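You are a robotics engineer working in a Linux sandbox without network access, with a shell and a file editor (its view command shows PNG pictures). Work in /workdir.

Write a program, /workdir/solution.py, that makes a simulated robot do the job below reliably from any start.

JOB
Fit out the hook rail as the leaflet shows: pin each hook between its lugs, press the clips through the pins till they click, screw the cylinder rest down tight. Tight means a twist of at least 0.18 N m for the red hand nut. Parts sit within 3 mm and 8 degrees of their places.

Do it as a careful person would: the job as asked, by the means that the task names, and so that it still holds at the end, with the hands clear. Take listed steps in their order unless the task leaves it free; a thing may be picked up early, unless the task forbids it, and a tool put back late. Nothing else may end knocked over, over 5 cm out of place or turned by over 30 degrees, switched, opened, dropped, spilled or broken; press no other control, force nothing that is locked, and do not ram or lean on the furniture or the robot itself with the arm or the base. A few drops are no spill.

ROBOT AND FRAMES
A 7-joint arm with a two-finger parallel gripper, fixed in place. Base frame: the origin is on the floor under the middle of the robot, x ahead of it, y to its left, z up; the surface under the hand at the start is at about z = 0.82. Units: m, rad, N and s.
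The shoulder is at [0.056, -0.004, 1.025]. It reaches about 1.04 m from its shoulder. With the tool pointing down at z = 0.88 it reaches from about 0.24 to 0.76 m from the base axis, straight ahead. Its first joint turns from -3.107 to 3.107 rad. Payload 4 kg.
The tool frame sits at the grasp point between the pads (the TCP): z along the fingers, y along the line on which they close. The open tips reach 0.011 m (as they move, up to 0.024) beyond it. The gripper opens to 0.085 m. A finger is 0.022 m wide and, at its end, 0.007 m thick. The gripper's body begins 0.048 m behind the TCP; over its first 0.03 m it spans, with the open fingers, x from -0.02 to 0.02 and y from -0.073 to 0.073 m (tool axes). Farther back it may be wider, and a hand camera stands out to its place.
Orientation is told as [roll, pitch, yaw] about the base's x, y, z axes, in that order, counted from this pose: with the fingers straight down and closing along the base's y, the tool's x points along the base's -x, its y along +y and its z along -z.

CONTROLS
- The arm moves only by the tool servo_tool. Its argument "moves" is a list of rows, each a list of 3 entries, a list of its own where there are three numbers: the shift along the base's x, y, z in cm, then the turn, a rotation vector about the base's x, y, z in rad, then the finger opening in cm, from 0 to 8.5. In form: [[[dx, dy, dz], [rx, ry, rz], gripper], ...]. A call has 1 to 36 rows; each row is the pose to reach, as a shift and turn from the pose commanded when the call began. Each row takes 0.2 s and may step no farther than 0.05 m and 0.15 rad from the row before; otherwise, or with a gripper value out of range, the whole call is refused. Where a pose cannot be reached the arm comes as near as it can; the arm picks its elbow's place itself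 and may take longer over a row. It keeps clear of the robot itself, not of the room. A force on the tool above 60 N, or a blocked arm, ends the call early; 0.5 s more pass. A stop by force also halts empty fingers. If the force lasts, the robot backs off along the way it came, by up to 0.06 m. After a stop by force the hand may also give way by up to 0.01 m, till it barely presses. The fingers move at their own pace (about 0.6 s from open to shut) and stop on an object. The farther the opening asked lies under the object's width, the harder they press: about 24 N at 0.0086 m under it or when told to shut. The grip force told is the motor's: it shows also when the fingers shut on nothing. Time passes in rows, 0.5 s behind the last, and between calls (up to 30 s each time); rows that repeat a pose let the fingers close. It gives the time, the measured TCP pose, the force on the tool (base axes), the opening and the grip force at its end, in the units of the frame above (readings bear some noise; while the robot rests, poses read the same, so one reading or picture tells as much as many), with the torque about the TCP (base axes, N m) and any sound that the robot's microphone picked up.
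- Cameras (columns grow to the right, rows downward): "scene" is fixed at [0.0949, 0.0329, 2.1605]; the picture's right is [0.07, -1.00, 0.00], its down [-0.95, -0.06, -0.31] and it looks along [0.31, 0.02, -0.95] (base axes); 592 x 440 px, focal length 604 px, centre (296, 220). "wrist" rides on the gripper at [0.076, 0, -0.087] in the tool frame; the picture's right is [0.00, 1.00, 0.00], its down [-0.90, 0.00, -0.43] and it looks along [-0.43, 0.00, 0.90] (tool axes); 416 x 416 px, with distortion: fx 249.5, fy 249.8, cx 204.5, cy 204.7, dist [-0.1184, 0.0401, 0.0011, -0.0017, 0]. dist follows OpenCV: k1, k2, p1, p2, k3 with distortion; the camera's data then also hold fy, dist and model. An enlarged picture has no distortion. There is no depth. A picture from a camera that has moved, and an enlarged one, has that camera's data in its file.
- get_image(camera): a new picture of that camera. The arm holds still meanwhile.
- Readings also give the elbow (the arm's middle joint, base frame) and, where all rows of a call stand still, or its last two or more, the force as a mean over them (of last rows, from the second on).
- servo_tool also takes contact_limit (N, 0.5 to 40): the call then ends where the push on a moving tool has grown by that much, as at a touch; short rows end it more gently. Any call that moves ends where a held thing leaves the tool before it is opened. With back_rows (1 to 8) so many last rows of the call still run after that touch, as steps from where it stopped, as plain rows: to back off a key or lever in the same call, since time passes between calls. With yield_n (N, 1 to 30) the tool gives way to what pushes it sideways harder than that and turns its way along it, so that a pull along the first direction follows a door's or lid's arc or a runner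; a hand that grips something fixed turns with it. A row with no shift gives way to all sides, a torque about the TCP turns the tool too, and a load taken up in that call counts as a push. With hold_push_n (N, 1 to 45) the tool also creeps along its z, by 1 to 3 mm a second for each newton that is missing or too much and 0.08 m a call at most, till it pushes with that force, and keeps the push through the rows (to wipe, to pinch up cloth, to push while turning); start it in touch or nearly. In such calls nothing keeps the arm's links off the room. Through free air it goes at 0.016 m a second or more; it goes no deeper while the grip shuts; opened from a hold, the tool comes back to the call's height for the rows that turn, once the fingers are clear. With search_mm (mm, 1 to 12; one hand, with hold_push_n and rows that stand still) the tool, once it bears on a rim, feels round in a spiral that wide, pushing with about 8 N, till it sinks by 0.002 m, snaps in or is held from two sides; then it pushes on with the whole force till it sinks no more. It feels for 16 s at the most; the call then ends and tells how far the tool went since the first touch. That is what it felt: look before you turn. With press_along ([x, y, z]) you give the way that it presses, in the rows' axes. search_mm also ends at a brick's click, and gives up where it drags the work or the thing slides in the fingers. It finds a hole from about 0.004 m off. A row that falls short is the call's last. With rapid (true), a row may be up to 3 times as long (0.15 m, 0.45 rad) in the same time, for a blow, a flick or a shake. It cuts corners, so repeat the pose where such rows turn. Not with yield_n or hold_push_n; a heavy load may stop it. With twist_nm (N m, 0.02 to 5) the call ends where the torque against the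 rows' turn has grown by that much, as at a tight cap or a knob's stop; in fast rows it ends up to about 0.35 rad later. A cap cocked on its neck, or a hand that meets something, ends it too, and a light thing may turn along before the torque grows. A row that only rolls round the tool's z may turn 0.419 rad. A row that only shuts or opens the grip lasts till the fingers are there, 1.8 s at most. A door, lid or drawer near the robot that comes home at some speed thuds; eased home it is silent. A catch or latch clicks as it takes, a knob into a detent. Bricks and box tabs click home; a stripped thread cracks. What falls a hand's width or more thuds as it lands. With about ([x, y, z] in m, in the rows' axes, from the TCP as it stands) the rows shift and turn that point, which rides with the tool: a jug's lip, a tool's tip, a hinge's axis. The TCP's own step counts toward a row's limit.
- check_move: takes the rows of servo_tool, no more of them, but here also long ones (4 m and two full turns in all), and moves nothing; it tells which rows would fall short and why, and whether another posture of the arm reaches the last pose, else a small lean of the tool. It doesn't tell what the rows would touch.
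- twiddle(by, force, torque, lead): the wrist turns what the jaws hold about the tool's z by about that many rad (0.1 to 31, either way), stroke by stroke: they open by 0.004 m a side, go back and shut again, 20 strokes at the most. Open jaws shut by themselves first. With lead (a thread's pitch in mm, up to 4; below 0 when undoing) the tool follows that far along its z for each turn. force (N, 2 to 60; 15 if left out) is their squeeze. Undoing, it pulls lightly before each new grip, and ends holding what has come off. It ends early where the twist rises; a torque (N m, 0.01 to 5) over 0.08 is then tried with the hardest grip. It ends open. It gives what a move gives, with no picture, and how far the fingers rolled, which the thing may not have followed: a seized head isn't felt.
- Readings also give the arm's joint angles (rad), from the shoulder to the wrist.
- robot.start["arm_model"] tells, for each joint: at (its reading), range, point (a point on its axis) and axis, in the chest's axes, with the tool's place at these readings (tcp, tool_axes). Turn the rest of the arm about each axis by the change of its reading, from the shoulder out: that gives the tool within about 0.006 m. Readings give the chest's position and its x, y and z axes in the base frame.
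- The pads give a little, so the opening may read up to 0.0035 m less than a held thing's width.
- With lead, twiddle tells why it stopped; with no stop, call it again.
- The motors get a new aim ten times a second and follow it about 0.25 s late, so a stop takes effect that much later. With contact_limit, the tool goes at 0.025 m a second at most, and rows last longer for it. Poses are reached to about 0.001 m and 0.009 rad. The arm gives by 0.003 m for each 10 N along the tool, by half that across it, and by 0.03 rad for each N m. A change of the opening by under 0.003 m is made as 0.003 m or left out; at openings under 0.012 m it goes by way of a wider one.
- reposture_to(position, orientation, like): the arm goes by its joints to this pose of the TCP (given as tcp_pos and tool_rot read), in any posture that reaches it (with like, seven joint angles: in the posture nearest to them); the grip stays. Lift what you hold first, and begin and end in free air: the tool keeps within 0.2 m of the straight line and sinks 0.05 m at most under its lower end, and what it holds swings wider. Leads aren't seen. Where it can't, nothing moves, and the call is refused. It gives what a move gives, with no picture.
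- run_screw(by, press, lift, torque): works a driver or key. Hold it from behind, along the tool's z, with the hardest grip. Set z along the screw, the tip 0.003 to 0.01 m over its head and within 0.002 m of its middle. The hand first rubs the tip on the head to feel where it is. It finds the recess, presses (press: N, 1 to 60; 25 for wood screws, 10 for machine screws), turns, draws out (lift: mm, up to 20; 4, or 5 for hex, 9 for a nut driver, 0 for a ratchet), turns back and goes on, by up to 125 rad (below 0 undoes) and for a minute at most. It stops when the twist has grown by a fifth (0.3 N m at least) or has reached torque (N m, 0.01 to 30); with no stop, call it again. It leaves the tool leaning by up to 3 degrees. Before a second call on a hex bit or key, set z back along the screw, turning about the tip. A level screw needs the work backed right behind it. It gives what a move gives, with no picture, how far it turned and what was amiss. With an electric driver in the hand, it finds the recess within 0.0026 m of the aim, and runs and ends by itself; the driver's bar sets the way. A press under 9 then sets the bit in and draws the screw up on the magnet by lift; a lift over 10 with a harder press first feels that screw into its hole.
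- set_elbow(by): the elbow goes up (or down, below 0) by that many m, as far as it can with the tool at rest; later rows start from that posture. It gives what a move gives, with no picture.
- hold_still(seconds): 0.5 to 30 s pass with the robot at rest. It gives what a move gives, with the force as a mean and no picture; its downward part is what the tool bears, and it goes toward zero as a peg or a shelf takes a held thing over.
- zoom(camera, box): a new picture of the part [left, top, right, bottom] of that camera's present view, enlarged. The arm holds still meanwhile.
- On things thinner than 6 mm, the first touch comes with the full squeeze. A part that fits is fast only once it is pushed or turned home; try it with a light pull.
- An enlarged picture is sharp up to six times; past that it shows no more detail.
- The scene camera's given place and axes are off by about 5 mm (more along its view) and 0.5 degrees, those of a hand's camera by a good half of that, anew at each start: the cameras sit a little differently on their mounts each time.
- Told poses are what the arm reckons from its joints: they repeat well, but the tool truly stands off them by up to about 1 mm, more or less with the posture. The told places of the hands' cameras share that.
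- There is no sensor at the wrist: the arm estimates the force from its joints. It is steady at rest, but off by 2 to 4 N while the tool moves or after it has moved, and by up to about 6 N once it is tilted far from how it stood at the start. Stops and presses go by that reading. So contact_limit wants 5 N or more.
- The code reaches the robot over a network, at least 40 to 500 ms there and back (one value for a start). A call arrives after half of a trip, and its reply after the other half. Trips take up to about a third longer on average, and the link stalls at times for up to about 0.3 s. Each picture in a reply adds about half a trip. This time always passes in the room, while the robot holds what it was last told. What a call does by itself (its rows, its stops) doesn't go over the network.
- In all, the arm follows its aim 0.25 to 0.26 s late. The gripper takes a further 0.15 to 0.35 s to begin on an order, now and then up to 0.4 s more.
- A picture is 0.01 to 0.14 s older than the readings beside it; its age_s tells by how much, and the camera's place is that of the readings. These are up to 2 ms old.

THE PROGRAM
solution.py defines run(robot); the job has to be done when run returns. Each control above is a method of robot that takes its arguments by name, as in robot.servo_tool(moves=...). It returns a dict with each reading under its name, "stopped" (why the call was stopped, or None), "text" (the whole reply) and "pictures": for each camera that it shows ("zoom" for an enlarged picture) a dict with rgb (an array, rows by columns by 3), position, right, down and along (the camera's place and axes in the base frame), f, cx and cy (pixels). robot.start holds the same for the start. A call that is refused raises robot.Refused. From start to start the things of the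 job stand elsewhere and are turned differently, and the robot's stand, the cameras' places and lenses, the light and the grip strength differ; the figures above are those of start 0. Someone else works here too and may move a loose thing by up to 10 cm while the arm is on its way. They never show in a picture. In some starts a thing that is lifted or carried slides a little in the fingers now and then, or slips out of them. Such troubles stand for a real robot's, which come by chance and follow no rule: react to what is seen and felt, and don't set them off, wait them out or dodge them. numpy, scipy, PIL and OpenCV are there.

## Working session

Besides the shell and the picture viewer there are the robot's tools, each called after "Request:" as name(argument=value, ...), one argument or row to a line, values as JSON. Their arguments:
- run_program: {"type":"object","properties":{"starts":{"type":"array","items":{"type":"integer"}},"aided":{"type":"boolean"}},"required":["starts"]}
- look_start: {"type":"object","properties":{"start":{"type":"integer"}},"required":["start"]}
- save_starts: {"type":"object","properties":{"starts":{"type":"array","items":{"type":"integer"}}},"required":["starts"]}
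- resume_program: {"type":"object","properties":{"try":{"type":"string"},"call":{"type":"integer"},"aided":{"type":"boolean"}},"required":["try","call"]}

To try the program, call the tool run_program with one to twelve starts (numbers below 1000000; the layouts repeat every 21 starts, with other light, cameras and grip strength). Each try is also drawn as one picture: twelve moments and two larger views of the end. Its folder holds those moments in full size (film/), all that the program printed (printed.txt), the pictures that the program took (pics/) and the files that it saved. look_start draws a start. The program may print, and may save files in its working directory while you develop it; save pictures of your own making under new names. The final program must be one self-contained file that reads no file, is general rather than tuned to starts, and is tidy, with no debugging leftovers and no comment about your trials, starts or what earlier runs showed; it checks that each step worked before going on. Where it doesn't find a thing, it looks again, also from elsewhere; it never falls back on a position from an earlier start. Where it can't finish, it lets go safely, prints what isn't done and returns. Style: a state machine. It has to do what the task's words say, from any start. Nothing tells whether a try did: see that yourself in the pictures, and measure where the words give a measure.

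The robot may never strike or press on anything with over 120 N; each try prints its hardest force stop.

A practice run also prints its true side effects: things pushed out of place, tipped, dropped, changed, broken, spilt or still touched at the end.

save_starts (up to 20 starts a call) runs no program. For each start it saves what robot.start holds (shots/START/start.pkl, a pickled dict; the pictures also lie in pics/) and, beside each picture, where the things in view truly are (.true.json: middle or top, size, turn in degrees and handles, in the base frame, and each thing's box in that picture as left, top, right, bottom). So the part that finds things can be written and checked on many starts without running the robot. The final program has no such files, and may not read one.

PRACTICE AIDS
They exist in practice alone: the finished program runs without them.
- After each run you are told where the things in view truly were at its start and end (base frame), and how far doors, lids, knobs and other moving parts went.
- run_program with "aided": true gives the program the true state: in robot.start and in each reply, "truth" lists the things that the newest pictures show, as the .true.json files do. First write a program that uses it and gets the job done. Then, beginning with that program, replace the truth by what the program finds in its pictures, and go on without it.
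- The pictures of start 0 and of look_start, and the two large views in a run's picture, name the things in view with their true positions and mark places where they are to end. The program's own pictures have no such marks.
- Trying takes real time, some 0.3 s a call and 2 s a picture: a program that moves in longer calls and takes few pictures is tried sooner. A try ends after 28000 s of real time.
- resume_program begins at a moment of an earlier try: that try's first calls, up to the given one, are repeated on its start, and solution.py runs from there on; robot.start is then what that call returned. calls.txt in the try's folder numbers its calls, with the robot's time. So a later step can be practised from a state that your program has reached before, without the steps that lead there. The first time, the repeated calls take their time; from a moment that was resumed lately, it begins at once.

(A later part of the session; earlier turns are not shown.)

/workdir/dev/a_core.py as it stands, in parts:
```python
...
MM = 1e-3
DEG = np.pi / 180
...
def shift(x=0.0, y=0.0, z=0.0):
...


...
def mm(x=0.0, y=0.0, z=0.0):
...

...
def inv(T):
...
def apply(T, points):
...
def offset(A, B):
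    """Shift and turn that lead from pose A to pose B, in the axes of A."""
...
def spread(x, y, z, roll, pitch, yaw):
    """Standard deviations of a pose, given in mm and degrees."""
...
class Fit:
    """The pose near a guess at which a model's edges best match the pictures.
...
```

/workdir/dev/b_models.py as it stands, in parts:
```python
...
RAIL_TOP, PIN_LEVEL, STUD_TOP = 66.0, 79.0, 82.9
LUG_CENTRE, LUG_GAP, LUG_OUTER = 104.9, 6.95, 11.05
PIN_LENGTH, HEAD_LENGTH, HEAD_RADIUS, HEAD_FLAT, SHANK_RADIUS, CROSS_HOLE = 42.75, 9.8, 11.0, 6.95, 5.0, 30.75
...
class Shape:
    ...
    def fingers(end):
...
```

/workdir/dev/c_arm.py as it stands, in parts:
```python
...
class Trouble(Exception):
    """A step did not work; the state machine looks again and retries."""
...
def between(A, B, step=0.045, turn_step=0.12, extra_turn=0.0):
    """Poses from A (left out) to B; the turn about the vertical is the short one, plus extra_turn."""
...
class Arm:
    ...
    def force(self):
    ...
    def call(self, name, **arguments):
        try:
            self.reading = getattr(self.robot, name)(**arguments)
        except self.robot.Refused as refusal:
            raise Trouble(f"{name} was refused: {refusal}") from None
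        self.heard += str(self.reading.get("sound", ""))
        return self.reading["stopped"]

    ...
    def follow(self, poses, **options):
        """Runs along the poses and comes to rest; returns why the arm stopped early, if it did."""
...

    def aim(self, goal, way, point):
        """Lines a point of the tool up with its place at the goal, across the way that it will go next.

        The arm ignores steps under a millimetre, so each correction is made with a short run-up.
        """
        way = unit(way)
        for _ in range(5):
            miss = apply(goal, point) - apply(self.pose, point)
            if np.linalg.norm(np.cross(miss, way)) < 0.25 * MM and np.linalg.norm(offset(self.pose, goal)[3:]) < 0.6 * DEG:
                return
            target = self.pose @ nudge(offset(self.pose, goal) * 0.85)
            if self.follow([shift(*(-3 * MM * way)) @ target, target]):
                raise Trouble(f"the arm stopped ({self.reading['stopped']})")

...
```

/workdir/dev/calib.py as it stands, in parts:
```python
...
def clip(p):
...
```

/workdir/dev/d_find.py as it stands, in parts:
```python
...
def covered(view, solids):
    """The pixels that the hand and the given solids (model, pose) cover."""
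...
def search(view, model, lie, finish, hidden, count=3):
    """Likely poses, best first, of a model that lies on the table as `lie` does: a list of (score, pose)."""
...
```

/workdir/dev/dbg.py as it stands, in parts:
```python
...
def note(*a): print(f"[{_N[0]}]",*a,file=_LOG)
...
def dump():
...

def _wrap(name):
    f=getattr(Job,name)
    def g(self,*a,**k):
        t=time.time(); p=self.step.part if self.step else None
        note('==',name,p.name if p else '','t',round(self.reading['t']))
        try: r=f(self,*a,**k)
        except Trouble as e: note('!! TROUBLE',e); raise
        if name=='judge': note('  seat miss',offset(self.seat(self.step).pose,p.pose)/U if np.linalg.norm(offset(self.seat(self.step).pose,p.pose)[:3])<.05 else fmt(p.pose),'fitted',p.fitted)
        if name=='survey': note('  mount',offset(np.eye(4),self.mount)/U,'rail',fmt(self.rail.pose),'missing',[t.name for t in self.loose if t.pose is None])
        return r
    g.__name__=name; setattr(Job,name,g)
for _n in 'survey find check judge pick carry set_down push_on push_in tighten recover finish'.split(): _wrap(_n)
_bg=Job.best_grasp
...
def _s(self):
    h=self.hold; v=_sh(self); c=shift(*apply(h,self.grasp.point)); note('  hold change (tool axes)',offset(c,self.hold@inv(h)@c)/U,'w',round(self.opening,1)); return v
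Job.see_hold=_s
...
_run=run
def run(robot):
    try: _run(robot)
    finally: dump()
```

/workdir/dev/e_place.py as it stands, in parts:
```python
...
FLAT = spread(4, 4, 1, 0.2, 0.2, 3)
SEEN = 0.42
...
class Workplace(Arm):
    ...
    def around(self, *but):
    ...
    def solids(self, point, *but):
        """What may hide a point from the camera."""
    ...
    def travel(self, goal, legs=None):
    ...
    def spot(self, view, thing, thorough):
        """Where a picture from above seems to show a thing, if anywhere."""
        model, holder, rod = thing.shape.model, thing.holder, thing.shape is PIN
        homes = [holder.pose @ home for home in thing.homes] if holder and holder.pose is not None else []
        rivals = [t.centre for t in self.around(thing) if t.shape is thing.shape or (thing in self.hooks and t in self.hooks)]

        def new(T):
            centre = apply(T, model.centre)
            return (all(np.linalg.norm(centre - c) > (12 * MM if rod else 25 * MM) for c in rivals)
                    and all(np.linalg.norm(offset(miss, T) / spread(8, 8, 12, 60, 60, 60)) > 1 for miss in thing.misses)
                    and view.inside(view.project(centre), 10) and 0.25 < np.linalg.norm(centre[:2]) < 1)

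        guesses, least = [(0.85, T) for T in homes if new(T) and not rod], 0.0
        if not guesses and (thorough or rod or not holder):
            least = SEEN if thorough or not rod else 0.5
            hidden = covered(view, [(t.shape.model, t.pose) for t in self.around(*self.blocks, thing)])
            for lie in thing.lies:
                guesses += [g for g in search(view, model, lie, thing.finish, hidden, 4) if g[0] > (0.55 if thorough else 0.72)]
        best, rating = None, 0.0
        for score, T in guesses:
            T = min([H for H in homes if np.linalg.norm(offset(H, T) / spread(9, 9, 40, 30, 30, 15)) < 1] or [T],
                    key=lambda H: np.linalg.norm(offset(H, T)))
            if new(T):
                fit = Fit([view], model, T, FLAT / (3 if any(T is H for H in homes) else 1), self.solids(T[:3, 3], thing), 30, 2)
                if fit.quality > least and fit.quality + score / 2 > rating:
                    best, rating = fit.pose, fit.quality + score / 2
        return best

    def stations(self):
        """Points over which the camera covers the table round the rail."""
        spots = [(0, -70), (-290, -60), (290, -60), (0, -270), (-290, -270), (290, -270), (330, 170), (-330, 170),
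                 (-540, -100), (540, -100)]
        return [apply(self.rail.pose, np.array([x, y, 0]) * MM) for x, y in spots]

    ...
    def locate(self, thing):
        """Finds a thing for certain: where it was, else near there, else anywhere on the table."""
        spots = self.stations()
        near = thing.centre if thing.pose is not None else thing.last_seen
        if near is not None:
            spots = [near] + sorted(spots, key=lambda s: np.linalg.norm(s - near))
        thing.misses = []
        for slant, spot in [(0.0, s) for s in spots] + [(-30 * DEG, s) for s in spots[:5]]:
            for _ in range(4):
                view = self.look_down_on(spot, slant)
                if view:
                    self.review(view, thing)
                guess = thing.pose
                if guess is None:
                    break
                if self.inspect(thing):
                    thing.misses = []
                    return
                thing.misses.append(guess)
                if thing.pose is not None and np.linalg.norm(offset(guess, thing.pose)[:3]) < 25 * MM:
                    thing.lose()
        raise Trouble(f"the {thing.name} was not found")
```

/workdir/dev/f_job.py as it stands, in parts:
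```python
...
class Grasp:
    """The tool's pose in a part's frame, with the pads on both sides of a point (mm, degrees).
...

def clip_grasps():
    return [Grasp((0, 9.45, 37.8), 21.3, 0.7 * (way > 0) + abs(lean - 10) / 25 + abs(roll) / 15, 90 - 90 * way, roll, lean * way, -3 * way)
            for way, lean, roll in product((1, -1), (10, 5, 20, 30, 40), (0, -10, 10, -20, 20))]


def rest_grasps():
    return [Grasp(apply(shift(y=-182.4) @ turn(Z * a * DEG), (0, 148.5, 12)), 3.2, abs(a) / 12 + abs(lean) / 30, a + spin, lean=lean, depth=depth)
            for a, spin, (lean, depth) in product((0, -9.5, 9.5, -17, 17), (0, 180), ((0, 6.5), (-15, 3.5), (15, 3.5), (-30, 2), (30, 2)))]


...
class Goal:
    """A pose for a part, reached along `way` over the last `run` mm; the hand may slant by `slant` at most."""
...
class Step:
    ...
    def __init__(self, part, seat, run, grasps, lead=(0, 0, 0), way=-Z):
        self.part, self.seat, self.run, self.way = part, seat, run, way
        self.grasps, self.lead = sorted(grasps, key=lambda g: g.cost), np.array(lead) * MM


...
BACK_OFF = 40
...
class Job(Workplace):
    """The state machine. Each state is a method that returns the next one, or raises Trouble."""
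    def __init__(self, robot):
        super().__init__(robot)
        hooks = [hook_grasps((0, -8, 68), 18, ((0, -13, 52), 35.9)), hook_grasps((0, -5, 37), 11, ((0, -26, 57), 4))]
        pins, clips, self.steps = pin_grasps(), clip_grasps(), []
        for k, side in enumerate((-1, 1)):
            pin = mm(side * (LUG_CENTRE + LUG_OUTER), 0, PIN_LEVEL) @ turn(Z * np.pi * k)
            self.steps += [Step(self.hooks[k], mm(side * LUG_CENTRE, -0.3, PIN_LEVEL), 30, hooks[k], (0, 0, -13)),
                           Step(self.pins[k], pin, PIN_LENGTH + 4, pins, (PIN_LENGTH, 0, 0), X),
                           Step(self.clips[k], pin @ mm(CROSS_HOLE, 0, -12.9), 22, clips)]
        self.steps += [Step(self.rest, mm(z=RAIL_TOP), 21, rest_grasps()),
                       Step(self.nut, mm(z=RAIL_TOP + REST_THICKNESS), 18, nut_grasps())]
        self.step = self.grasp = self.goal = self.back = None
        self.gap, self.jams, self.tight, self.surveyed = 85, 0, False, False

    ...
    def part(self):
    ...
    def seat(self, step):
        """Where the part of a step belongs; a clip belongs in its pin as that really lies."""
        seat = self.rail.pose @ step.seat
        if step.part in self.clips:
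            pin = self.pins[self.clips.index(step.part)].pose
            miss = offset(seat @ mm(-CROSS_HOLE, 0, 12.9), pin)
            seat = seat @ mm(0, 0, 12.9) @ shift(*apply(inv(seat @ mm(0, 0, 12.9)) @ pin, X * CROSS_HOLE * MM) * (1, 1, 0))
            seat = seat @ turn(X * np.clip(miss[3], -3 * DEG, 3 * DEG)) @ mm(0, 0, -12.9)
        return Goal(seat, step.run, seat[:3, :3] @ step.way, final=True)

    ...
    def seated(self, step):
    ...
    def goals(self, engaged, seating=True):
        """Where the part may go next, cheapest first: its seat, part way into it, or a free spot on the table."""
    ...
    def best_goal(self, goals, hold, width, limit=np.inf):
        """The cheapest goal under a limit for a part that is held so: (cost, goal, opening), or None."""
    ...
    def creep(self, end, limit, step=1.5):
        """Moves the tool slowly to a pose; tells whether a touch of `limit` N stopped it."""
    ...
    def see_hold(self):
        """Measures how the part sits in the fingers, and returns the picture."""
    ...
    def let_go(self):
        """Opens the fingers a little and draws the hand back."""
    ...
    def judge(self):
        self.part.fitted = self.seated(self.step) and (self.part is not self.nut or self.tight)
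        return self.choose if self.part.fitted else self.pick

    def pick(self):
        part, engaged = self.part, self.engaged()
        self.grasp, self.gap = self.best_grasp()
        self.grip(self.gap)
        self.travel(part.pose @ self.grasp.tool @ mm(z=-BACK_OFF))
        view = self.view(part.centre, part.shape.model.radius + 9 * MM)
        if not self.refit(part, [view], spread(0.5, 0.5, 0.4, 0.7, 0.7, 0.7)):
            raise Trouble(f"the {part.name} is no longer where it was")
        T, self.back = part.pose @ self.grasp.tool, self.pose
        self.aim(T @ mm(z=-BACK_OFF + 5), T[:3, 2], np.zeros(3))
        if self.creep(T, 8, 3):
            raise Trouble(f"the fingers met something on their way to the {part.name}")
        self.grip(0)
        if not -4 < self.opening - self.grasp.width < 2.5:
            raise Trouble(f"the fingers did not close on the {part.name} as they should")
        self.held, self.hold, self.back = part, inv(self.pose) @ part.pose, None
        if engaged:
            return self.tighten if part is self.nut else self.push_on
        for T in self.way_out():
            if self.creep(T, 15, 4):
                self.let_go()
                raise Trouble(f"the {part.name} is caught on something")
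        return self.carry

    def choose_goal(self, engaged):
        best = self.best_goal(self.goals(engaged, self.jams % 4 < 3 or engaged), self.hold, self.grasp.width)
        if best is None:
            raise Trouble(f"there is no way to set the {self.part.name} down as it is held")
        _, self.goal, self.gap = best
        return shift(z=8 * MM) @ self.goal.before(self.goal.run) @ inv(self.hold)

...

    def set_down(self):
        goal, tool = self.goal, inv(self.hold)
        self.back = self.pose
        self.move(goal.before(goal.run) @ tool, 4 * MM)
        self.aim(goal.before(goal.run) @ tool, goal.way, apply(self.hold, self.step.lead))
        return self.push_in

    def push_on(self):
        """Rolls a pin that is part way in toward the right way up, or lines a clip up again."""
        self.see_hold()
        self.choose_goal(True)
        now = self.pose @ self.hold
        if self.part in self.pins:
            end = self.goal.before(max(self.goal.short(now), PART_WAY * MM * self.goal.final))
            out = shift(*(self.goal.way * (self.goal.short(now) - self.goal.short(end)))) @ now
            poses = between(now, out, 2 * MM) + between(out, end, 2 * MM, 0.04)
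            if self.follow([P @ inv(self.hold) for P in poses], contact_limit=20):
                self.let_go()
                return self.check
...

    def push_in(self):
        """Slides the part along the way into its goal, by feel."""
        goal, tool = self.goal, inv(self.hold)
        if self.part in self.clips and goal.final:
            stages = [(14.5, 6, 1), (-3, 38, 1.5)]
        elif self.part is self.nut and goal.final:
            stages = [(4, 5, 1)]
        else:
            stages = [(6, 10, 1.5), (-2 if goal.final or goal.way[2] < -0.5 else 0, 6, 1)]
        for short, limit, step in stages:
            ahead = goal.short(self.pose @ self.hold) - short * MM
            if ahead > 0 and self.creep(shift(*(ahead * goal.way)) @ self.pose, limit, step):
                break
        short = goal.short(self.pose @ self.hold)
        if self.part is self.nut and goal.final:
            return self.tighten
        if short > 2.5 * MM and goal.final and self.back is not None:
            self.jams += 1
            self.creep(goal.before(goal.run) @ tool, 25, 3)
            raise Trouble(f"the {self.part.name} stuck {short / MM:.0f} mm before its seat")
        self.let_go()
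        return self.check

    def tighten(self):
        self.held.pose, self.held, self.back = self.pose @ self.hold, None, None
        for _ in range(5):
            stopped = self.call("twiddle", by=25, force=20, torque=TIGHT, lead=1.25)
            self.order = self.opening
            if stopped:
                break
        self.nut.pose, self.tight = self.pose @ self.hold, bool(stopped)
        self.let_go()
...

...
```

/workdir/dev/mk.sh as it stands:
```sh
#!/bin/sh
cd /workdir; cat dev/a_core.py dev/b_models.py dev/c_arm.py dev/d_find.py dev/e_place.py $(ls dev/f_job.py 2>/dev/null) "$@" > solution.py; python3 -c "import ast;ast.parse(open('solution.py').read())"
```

View /workdir/tmp/a.png

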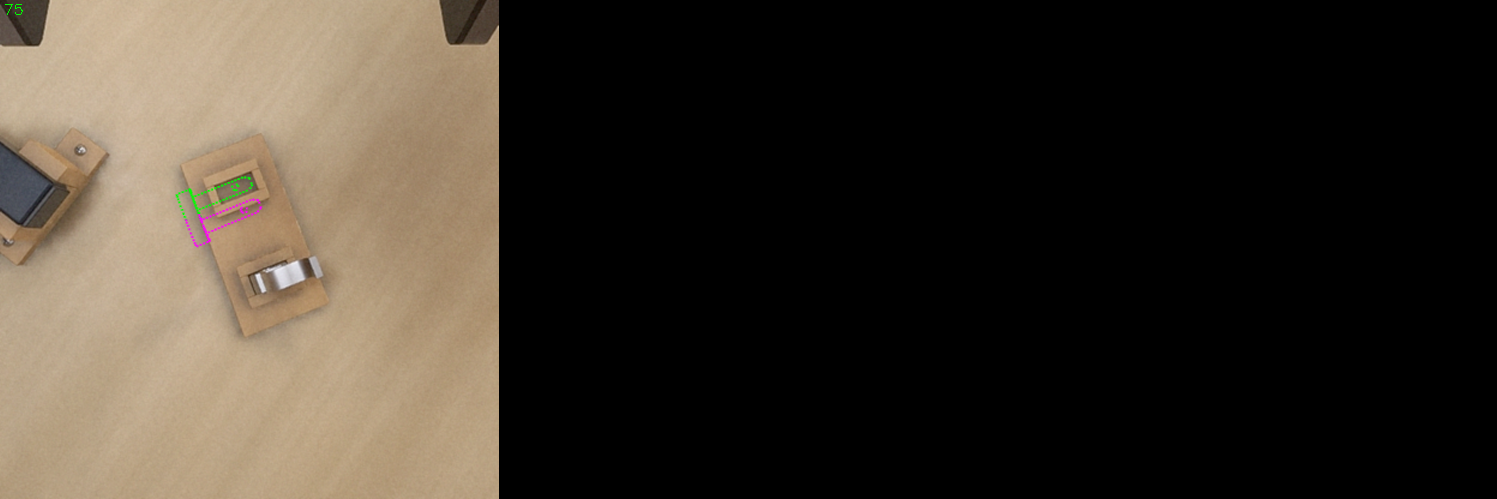

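```bash
cd /workdir; python3 - <<'E'
def sub(f,*pairs):
    s=open(f).read()
    for a,b in zip(pairs[::2],pairs[1::2]):
        assert s.count(a)==1,(f,a,s.count(a))
        s=s.replace(a,b)
    open(f,'w').write(s)
def cut(f,a,b,new):
    s=open(f).read(); i=s.index(a); j=s.index(b,i) if b else len(s); open(f,'w').write(s[:i]+new+s[j:])
open('tmp/ed.py','w').write('''def sub(f,*pairs):
    f='/workdir/dev/'+f; s=open(f).read()
    for a,b in zip(pairs[::2],pairs[1::2]):
        assert s.count(a)==1,(f,a,s.count(a))
        s=s.replace(a,b)
    open(f,'w').write(s)
def cut(f,a,b,new):
    f='/workdir/dev/'+f; s=open(f).read(); assert s.count(a)==1,(a,s.count(a)); i=s.index(a); j=s.index(b,i) if b else len(s); open(f,'w').write(s[:i]+new+s[j:])
''')
exec(open('tmp/ed.py').read())
sub('c_arm.py','self.reading.get("sound", "")','self.reading.get("heard", "")',
 'def aim(self, goal, way, point):','def aim(self, goal, way, point, tolerance):',
 'if np.linalg.norm(np.cross(miss, way)) < 0.25 * MM and np.linalg.norm(offset(self.pose, goal)[3:]) < 0.6 * DEG:',
 'if np.linalg.norm(np.cross(miss, way)) < tolerance * MM and np.linalg.norm(offset(self.pose, goal)[3:]) < 0.8 * DEG:')
cut('e_place.py','        guesses, least = [(0.85, T)','    def stations','''        def best(guesses, sigma, least):
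            fits = [(score, Fit([view], model, T, sigma, self.solids(T[:3, 3], thing), 30, 2)) for score, T in guesses if new(T)]
            fits = [(fit.quality + score / 2, fit.pose) for score, fit in fits if fit.quality > least]
            return max(fits, key=lambda pair: pair[0])[1] if fits else None

        pose = best([(0, T) for T in homes], FLAT / 3, 0.56 if rod else 0)
        if pose is None and (thorough or rod or not holder):
            hidden = covered(view, [(t.shape.model, t.pose) for t in self.around(*self.blocks, thing)])
            found = [g for lie in thing.lies for g in search(view, model, lie, thing.finish, hidden, 4)]
            found = [(score, next((H for H in homes if np.linalg.norm(offset(H, T) / spread(9, 9, 40, 30, 30, 15)) < 1), T))
                     for score, T in found if score > (0.55 if thorough else 0.72)]
            pose = best(found, FLAT, SEEN if thorough or not rod else 0.5)
        return pose

''')
sub('e_place.py','''        near = thing.centre if thing.pose is not None else thing.last_seen
        if near is not None:
            spots = [near] + sorted(spots, key=lambda s: np.linalg.norm(s - near))
''','''        near = thing.centre if thing.pose is not None else thing.last_seen
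        if near is None and thing.holder is not None and thing.holder.pose is not None:
            near = thing.holder.centre
        if near is not None:
            spots = [near] + sorted(spots, key=lambda s: np.linalg.norm(s - near))
''')
cut('f_job.py','def clip_grasps','def rest_grasps','''def clip_grasps():
    """The pads reach well down the straight leg, which keeps the clip upright while it is pressed."""
    return [Grasp((0, 9.45, 37.8), 21.3, 0.7 * (way > 0) + abs(lean - 10) / 25 + (15 - depth) / 2,
                  90 - 90 * way, 0, lean * way, -side * way, depth)
            for way, lean, (depth, side) in product((1, -1), (10, 7, 15, 22, 30), ((15, 8), (13, 8), (11, 7), (8, 3)))]


''')
sub('f_job.py','pin = mm(side * (LUG_CENTRE + LUG_OUTER), 0, PIN_LEVEL)','pin = mm(side * (LUG_CENTRE + LUG_OUTER + 0.8), 0, PIN_LEVEL - 0.3)',
 'pin @ mm(CROSS_HOLE, 0, -12.9), 22, clips)','pin @ mm(CROSS_HOLE, 0, -12), 22, clips)',
 'self.gap, self.jams, self.tight, self.surveyed = 85, 0, False, False','self.gap, self.jams, self.surveyed = 85, 0, False',
 'self.aim(T @ mm(z=-BACK_OFF + 5), T[:3, 2], np.zeros(3))','self.aim(T @ mm(z=-BACK_OFF + 5), T[:3, 2], np.zeros(3), 0.55)',
 'apply(self.hold, self.step.lead))\n        return self.push_in','apply(self.hold, self.step.lead), 0.3)\n        return self.push_in',
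 'self.part.fitted = self.seated(self.step) and (self.part is not self.nut or self.tight)','self.part.fitted = self.seated(self.step) and (self.step.fast or self.part not in [*self.clips, self.nut])',
 '''        self.grasps, self.lead = sorted(grasps, key=lambda g: g.cost), np.array(lead) * MM
''','''        self.grasps, self.lead = grasps, np.array(lead) * MM
        self.fast = False
''',
 'self.nut.pose, self.tight =','self.nut.pose, self.step.fast =')
cut('f_job.py','            pin = self.pins[self.clips.index','        return Goal(seat, step.run','''            seat[:2, 3] = apply(self.pins[self.clips.index(step.part)].pose, np.array([CROSS_HOLE, 0, 3]) * MM)[:2]
''')
cut('f_job.py','    def choose_goal','    def set_down','''    def choose_goal(self, goals):
        """Takes the best of the goals for the part as it is held; tells whether any would do."""
        best = self.best_goal(goals, self.hold, self.grasp.width)
        if best:
            _, self.goal, self.gap = best
        return bool(best)

    def carry(self):
        """Brings the part before its goal, and makes sure there how it is held."""
        self.see_hold()
        for _ in range(4):
            if not self.choose_goal(self.goals(False, self.jams % 3 < 2)):
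                raise Trouble(f"there is no way to set the {self.part.name} down as it is held")
            before = shift(z=8 * MM) @ self.goal.before(self.goal.run)
            self.travel(before @ inv(self.hold))
            self.see_hold()
            if np.linalg.norm(offset(before, self.pose @ self.hold) / spread(4, 4, 4, 6, 6, 6)) < 1 and self.choose_goal([self.goal]):
                return self.set_down
        raise Trouble(f"the {self.part.name} keeps shifting in the fingers")

''')
sub('f_job.py','''        self.choose_goal(True)
        now''','''        if not self.choose_goal(self.goals(True)):
            self.let_go()
            return self.check
        now''')
cut('f_job.py','    def push_in','    def tighten','''    def push_in(self):
        """Slides the part along the way into its goal, by feel."""
        goal, tool = self.goal, inv(self.hold)
        beyond, limit = (0, 10) if goal.way[2] > -0.5 and not goal.final else (6, 10) if self.part in self.pins else (3.5, 5)
        self.creep(shift(*(goal.way * (goal.short(self.pose @ self.hold) + beyond * MM))) @ self.pose, limit)
        short = goal.short(self.pose @ self.hold)
        if self.part is self.nut and goal.final:
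            return self.tighten
        if short > 3 * MM and goal.final and self.back is not None:
            self.jams += 1
            self.creep(goal.before(goal.run) @ tool, 25, 3)
            raise Trouble(f"the {self.part.name} stuck {short / MM:.0f} mm before its seat")
        if self.part in self.clips and goal.final:
            return self.press
        self.let_go()
        return self.check

    def press(self):
        """Presses the clip ever harder until it clicks, or slides too far in the fingers."""
        self.heard, level = "", self.pose[2, 3]
        while not self.heard and level - self.pose[2, 3] < 5 * MM and self.force[2] < 25:
            depth = np.clip((11 - self.force[2]) * 0.8, 2, 8)
            if self.follow(between(self.pose, mm(z=-depth) @ self.pose, 2 * MM)):
                break
        self.step.fast = "snap" in self.heard or "click" in self.heard
        self.let_go()
        return self.check

''')
sub('dbg.py',"'survey find check judge pick carry set_down push_on push_in tighten recover finish'","'survey find check judge pick carry set_down push_on push_in press tighten recover finish'",
"        note('==',name,p.name if p else '','t',round(self.reading['t']))","        note('==',name,p.name if p else '','t',round(self.reading['t'])); _snap(self,name)",
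"'w',round(self.opening,1)); return v","'w',round(self.opening,1),'grip',self.reading['finger_force']); return v",
"def _wrap(name):","""_SN={}
def _snap(j,name):
    th=[j.rail,j.leaflet,*j.loose]
    _SN.setdefault(_N[0],pickle.dumps(dict(state=name,things=[(t.pose,t.last_seen,t.fitted) for t in th],fast=[s.fast for s in j.steps],step=j.steps.index(j.step) if j.step else None,held=j.held is not None,
       grasp=j.grasp and j.grasp.__dict__,goal=j.goal and j.goal.__dict__,rest={k:getattr(j,k) for k in 'bias mount order hold back gap jams surveyed'.split()})))
    pickle.dump(_SN,open('snaps.pkl','wb'))
def _wrap(name):""",
"""    try: _run(robot)
""","""    try:
        if 'RESUME' in globals():
            d=pickle.loads(pickle.load(open(RESUME[0]+'/snaps.pkl','rb'))[RESUME[1]]); j=Job(robot); j.__dict__.update(d['rest']); _N[0]=RESUME[1]
            for t,(t.pose,t.last_seen,t.fitted) in zip([j.rail,j.leaflet,*j.loose],d['things']): pass
            for s,s.fast in zip(j.steps,d['fast']): pass
            j.step=j.steps[d['step']] if d['step'] is not None else None; j.held=j.part if d['held'] else None
            for k,C in (('grasp',Grasp),('goal',Goal)):
                if d[k]: o=C.__new__(C); o.__dict__.update(d[k]); setattr(j,k,o)
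            first=[getattr(j,d['state'])]; real=j.survey; j.survey=lambda: first.pop() if first else real
            if 'EXPERIMENT' in globals(): EXPERIMENT(j)
            else: j.run()
        else: _run(robot)
""")
E
cat > dev/res.sh <<'E'
#!/bin/sh
# res.sh RUNPREFIX CALL [extra files]
cd /workdir; d=$(ls -d /workdir/runs/$1* | tail -1); echo "RESUME=('$d',$2)" > tmp/res.py; shift; shift; dev/mk.sh dev/dbg.py tmp/res.py "$@"; echo $d
E
chmod +x dev/res.sh; dev/mk.sh dev/dbg.py
```

```text
(no output)
```

Request:
run_program(
  starts=[0,8],
  aided=true,
)

```text
start 0: the program ran to its end; ended at 545 s after 255 calls; force stops 0; side effects: hr hook small is still touched; picture: runs/025_start0/film.png
truly, at the start (base frame, m): cylinder hook middle [0.533, 0.349, 0.873], turned -122.0 degrees; clevis pin middle [0.609, -0.145, 0.845], turned 5.0 degrees; hose hook middle [0.569, 0.404, 0.865], turned -122.0 degrees; clevis pin middle [0.614, -0.2, 0.845], turned 5.0 degrees; cylinder rest middle [0.454, 0.074, 0.828], turned 58.0 degrees; hitch clip middle [0.605, -0.256, 0.852], turned -85.0 degrees; hitch clip middle [0.661, -0.251, 0.852], turned -85.0 degrees; red hand nut middle [0.466, -0.159, 0.83], turned -23.0 degrees; pin block middle [0.618, -0.199, 0.832], turned -85.0 degrees; leaflet middle [0.816, -0.02, 0.953], turned -84.0 degrees
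truly, at the end (base frame, m): cylinder hook middle [0.616, 0.189, 0.931], turned -90.0 degrees; clevis pin middle [0.625, 0.186, 0.901], turned -89.0 degrees; hose hook middle [0.617, -0.02, 0.924], turned -90.0 degrees; clevis pin middle [0.614, -0.2, 0.845], turned 5.0 degrees; cylinder rest middle [0.454, 0.074, 0.828], turned 58.0 degrees; red hand nut middle [0.466, -0.159, 0.83], turned -23.0 degrees; leaflet middle [0.816, -0.02, 0.953], turned -84.0 degrees; pin block middle [0.618, -0.199, 0.832], turned -85.0 degrees; hook block middle [0.558, 0.372, 0.829], turned -122.0 degrees
Trouble: the arm did not get there (out of reach).
Trouble: the arm stopped (stopped in row 18: the force on the tool changed by as much as was asked; the commanded pose now lies on the row's line, as far along as the tool got).
Trouble: the arm stopped (stopped in row 20: the force on the tool changed by as much as was asked; the commanded pose now lies on the row's line, as far along as the tool got).
Trouble: the arm stopped (stopped in row 19: the force on the tool changed by as much as was asked; the commanded pose now lies on the row's line, as far along as the tool got).
Trouble: the arm stopped (stopped in row 19: the force on the tool changed by as much as was asked; the commanded pose now lies on the row's line, as far along as the tool got).
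Trouble: the arm stopped (stopped in row 19: the force on the tool changed by as much as was asked; the commanded pose now lies on the row's line, as far along as the tool got).
Trouble: the arm stopped (stopped in row 20: the force on the tool changed by as much as was asked; the commanded pose now lies on the row's line, as far along as the tool got).
Trouble: the arm did not get there (out of reach).
Trouble: the arm stopped (stopped in row 25: the force on the tool changed by as much as was asked; the commanded pose now lies on the row's line, as far along as the tool got).
Trouble: the arm stopped (stopped in row 23: the force on the tool changed by as much as was asked; the commanded pose now lies on the row's line, as far along as the tool got).
Trouble: the arm stopped (stopped in row 24: the force on the tool changed by as much as was asked; the commanded pose now lies on the row's line, as far along as the tool got).
Trouble: the arm stopped (stopped in row 24: the force on the tool changed by as much as was asked; the commanded pose now lies on the row's line, as far along as the tool got).

start 8: the program ran to its end; ended at 184 s after 101 calls; force stops 0; side effects: hr pin0 is still touched; picture: runs/025_start8/film.png
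truly, at the start (base frame, m): cylinder hook middle [0.652, 0.019, 0.873], turned -134.0 degrees; clevis pin middle [0.471, -0.434, 0.827], turned -96.0 degrees; hose hook middle [0.699, 0.066, 0.865], turned -134.0 degrees; clevis pin middle [0.35, -0.432, 0.845], turned -82.0 degrees; cylinder rest middle [0.585, -0.116, 0.828], turned -145.0 degrees; red hand nut middle [0.502, -0.174, 0.83], turned 78.0 degrees; hook block middle [0.681, 0.037, 0.829], turned -134.0 degrees
truly, at the end (base frame, m): cylinder hook middle [0.711, -0.159, 0.931], turned -135.0 degrees; clevis pin middle [0.471, -0.434, 0.853], turned -95.0 degrees; hose hook middle [0.699, 0.066, 0.865], turned -133.0 degrees; clevis pin middle [0.35, -0.432, 0.845], turned -82.0 degrees; cylinder rest middle [0.585, -0.116, 0.828], turned -145.0 degrees; red hand nut middle [0.502, -0.174, 0.83], turned 78.0 degrees; pin block middle [0.35, -0.436, 0.832], turned -172.0 degrees; leaflet middle [0.851, -0.315, 0.953], turned -128.0 degrees
Trouble: there is no free way for the hand.
Trouble: there is no free way for the hand.
Trouble: there is no free way for the hand.
Trouble: there is no free way for the hand.
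Trouble: there is no free way for the hand.
Trouble: there is no free way for the hand.
Trouble: there is no free way for the hand.
Trouble: there is no free way for the hand.
Trouble: there is no free way for the hand.
Trouble: there is no free way for the hand.
Trouble: there is no free way for the hand.
Trouble: there is no free way for the hand.
```

```bash
cd /workdir; cat > tmp/lg.sh <<'E'
#!/bin/sh
# compact log
for d in $(ls -d /workdir/runs/$1*); do echo "#### $d"; grep -v "  fit \|== judge\|== check\|== set_down\|== push_in\|== carry\|== pick" $d/log.txt | sed 's/  */ /g; s/(tool axes) //; s/call servo_tool //' | cut -c1-${2:-170}; done
E
chmod +x tmp/lg.sh; tmp/lg.sh 025_start0 | tail -62
```

```text
[130] hold change [-0.25 -0.33 0.13 0.2 0.11 -0.13] w 21.2 grip 23.8
[134] hold change [-0.45 -0.22 0.5 -0.35 0.34 0.66] w 21.2 grip 23.9
[137] {'contact_limit': 5} stop: stopped in row 18: the force on the tool changed by as much as was asked; the commanded pose now lies on the row's line, as far along as 
[137] !! TROUBLE the arm stopped (stopped in row 18: the force on the tool changed by as much as was asked; the commanded pose now lies on the row's line, as far along as
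[137] == recover left clip t 308
[139] hold change [-0.18 0.08 0.24 0.22 0.13 -0.13] w 21.2 grip 23.6
[141] hold change [-0.37 -0.08 0.32 -0.12 -0.15 0.86] w 21.2 grip 23.9
[147] {'contact_limit': 5} stop: stopped in row 20: the force on the tool changed by as much as was asked; the commanded pose now lies on the row's line, as far along as 
[147] !! TROUBLE the arm stopped (stopped in row 20: the force on the tool changed by as much as was asked; the commanded pose now lies on the row's line, as far along as
[147] == recover left clip t 326
[149] hold change [-0.26 0.03 0.31 0.52 -1.1 0.09] w 21.2 grip 24.1
[151] hold change [ 0.08 0.05 -0.07 0.08 -0.03 -0.33] w 21.2 grip 23.3
[154] {'contact_limit': 5} stop: stopped in row 19: the force on the tool changed by as much as was asked; the commanded pose now lies on the row's line, as far along as 
[154] !! TROUBLE the arm stopped (stopped in row 19: the force on the tool changed by as much as was asked; the commanded pose now lies on the row's line, as far along as
[154] == recover left clip t 340
[156] hold change [ 0.04 0. -0.01 0.32 -1.06 -0.31] w 21.2 grip 24.1
[158] hold change [ 0.02 0.04 -0.04 0.08 0.08 -0.16] w 21.2 grip 23.7
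[164] {'contact_limit': 5} stop: stopped in row 19: the force on the tool changed by as much as was asked; the commanded pose now lies on the row's line, as far along as 
[164] !! TROUBLE the arm stopped (stopped in row 19: the force on the tool changed by as much as was asked; the commanded pose now lies on the row's line, as far along as
[164] == recover left clip t 358
[166] hold change [ 0.03 -0. 0. 0.41 -1.4 -0.49] w 21.2 grip 23.9
[168] hold change [ 0.09 0.03 -0.09 0.05 0.06 0.15] w 21.2 grip 23.8
[174] {'contact_limit': 5} stop: stopped in row 19: the force on the tool changed by as much as was asked; the commanded pose now lies on the row's line, as far along as 
[174] !! TROUBLE the arm stopped (stopped in row 19: the force on the tool changed by as much as was asked; the commanded pose now lies on the row's line, as far along as
[174] == recover left clip t 377
[176] hold change [-0. -0. 0.02 0.35 -1.6 -0.24] w 21.2 grip 23.7
[178] hold change [-0.02 0.01 0.01 0.02 -0.11 -0.28] w 21.2 grip 24.4
[183] {'contact_limit': 5} stop: stopped in row 20: the force on the tool changed by as much as was asked; the commanded pose now lies on the row's line, as far along as 
[183] !! TROUBLE the arm stopped (stopped in row 20: the force on the tool changed by as much as was asked; the commanded pose now lies on the row's line, as far along as
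[183] == recover left clip t 394
[185] hold change [-0.16 0.06 0.15 0.36 -1.12 -0.59] w 21.2 grip 23.8
[187] hold change [-0.06 0. 0.02 -0.02 0.13 0.07] w 21.2 grip 24.0
[192] part vs goal [-0.4 0.05 -1. 0.01 0.13 0.24]
[192] == press left clip t 411
[193] {} stop: None {} F [-1.28 0.24 10.48] M [0.21 0.31 0.28] w 21.2
[194] {} stop: None {'heard': 'snap'} F [-2.3 -1.26 11.5 ] M [0.34 0.34 0.31] w 21.2
[196] !! TROUBLE the arm did not get there (out of reach)
[196] == recover left clip t 420
[197] == find left clip t 421
[206] seat miss [-0.41 0.12 -0.06 -2.85 0.23 0.17] fitted True
[206] == find hose hook t 442
[214] seat miss [ 576.84 399.24 840.6 0.2 -0.05 -122.32] fitted False
[214] grasp [[0, -5, 37], 12, 0.0, -90, ('lean', 0), ('depth', 11)] gap 24 slant 0 0.0 s
[225] hold change [-0.06 -0.06 0.02 -0.17 0.15 -0.16] w 12.0 grip 23.7
[230] hold change [-0.18 0.03 0.09 0.19 0.36 0.17] w 12.0 grip 24.0
[232] {'contact_limit': 5} stop: stopped in row 25: the force on the tool changed by as much as was asked; the commanded pose now lies on the row's line, as far along as 
[232] !! TROUBLE the arm stopped (stopped in row 25: the force on the tool changed by as much as was asked; the commanded pose now lies on the row's line, as far along as
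[232] == recover hose hook t 498
[234] hold change [-0.11 0. 0.1 -0.07 0.25 -0.04] w 12.0 grip 23.7
[235] hold change [-0.02 -0.01 0.01 0.02 0.08 0.02] w 12.0 grip 23.7
[239] {'contact_limit': 5} stop: stopped in row 23: the force on the tool changed by as much as was asked; the commanded pose now lies on the row's line, as far along as 
[239] !! TROUBLE the arm stopped (stopped in row 23: the force on the tool changed by as much as was asked; the commanded pose now lies on the row's line, as far along as
[239] == recover hose hook t 512
[241] hold change [-0.02 0. 0.02 -0.03 -0.04 0.02] w 12.0 grip 23.3
[242] hold change [ 0.01 -0. -0.01 -0.02 -0.01 -0.02] w 12.0 grip 23.3
[247] {'contact_limit': 5} stop: stopped in row 24: the force on the tool changed by as much as was asked; the commanded pose now lies on the row's line, as far along as 
[247] !! TROUBLE the arm stopped (stopped in row 24: the force on the tool changed by as much as was asked; the commanded pose now lies on the row's line, as far along as
[247] == recover hose hook t 529
[249] hold change [-0.04 0. 0.02 -0.07 -0. -0.04] w 12.0 grip 23.9
[250] hold change [-0.03 -0. 0. -0.02 0.03 -0.04] w 12.0 grip 23.9
[255] {'contact_limit': 5} stop: stopped in row 24: the force on the tool changed by as much as was asked; the commanded pose now lies on the row's line, as far along as 
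[255] !! TROUBLE the arm stopped (stopped in row 24: the force on the tool changed by as much as was asked; the commanded pose now lies on the row's line, as far along as
```

```bash
cd /workdir && ls dev tmp runs | head -100 && wc -l dev/*.py && cat dev/mk.sh dev/res.sh tmp/ed.py tmp/lg.sh
```

```text
dev:
a_core.py
b_models.py
ba.py
ba2.py
ba3.py
c_arm.py
calib.py
d_find.py
dbg.py
e1.py
e2.py
e3.py
e_place.py
f_job.py
lib0.py
mk.sh
res.sh
tools.py
x1.py
x2.py
x3.py

runs:
002_start1
003_start5
004_start0
005_start0
006_start0
007_start0
008_start0
009_start1
009_start11
009_start14
009_start15
009_start17
009_start18
009_start2
009_start3
009_start4
009_start5
009_start6
009_start8
010_start0
011_start0
012_start0
013_start8
014_start8
015_start0
016_start0
017_start0
018_start0
019_start0
020_start0
021_start0
022_start0
023_start0
024_start0
025_start0
025_start8

tmp:
a.png
b.png
ba.pkl
d0.pkl
d1.pkl
ed.py
h.py
lg.sh
m_scene_0.png
m_scene_12.png
m_scene_18.png
m_scene_6.png
m_wrist_0.png
m_wrist_12.png
mont.py
plan0.py
rails.pkl
show.py
sv.py
sv2.py
t.py
t1.py
t2.py
t3.py
t4.py
t5.py
t6.py
tile.py
tri.py
   328 dev/a_core.py
   155 dev/b_models.py
    61 dev/ba.py
    32 dev/ba2.py
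    16 dev/ba3.py
   174 dev/c_arm.py
    85 dev/calib.py
   133 dev/d_find.py
    89 dev/dbg.py
    12 dev/e1.py
    32 dev/e2.py
    36 dev/e3.py
   321 dev/e_place.py
   426 dev/f_job.py
    74 dev/lib0.py
    24 dev/tools.py
    14 dev/x1.py
    19 dev/x2.py
    14 dev/x3.py
  2045 total
#!/bin/sh
cd /workdir; cat dev/a_core.py dev/b_models.py dev/c_arm.py dev/d_find.py dev/e_place.py $(ls dev/f_job.py 2>/dev/null) "$@" > solution.py; python3 -c "import ast;ast.parse(open('solution.py').read())"
#!/bin/sh
# res.sh RUNPREFIX CALL [extra files]
cd /workdir; d=$(ls -d /workdir/runs/$1* | tail -1); echo "RESUME=('$d',$2)" > tmp/res.py; shift; shift; dev/mk.sh dev/dbg.py tmp/res.py "$@"; echo $d
def sub(f,*pairs):
    f='/workdir/dev/'+f; s=open(f).read()
    for a,b in zip(pairs[::2],pairs[1::2]):
        assert s.count(a)==1,(f,a,s.count(a))
        s=s.replace(a,b)
    open(f,'w').write(s)
def cut(f,a,b,new):
    f='/workdir/dev/'+f; s=open(f).read(); assert s.count(a)==1,(a,s.count(a)); i=s.index(a); j=s.index(b,i) if b else len(s); open(f,'w').write(s[:i]+new+s[j:])
#!/bin/sh
# compact log
for d in $(ls -d /workdir/runs/$1*); do echo "#### $d"; grep -v "  fit \|== judge\|== check\|== set_down\|== push_in\|== carry\|== pick" $d/log.txt | sed 's/  */ /g; s/(tool axes) //; s/call servo_tool //' | cut -c1-${2:-170}; done
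```

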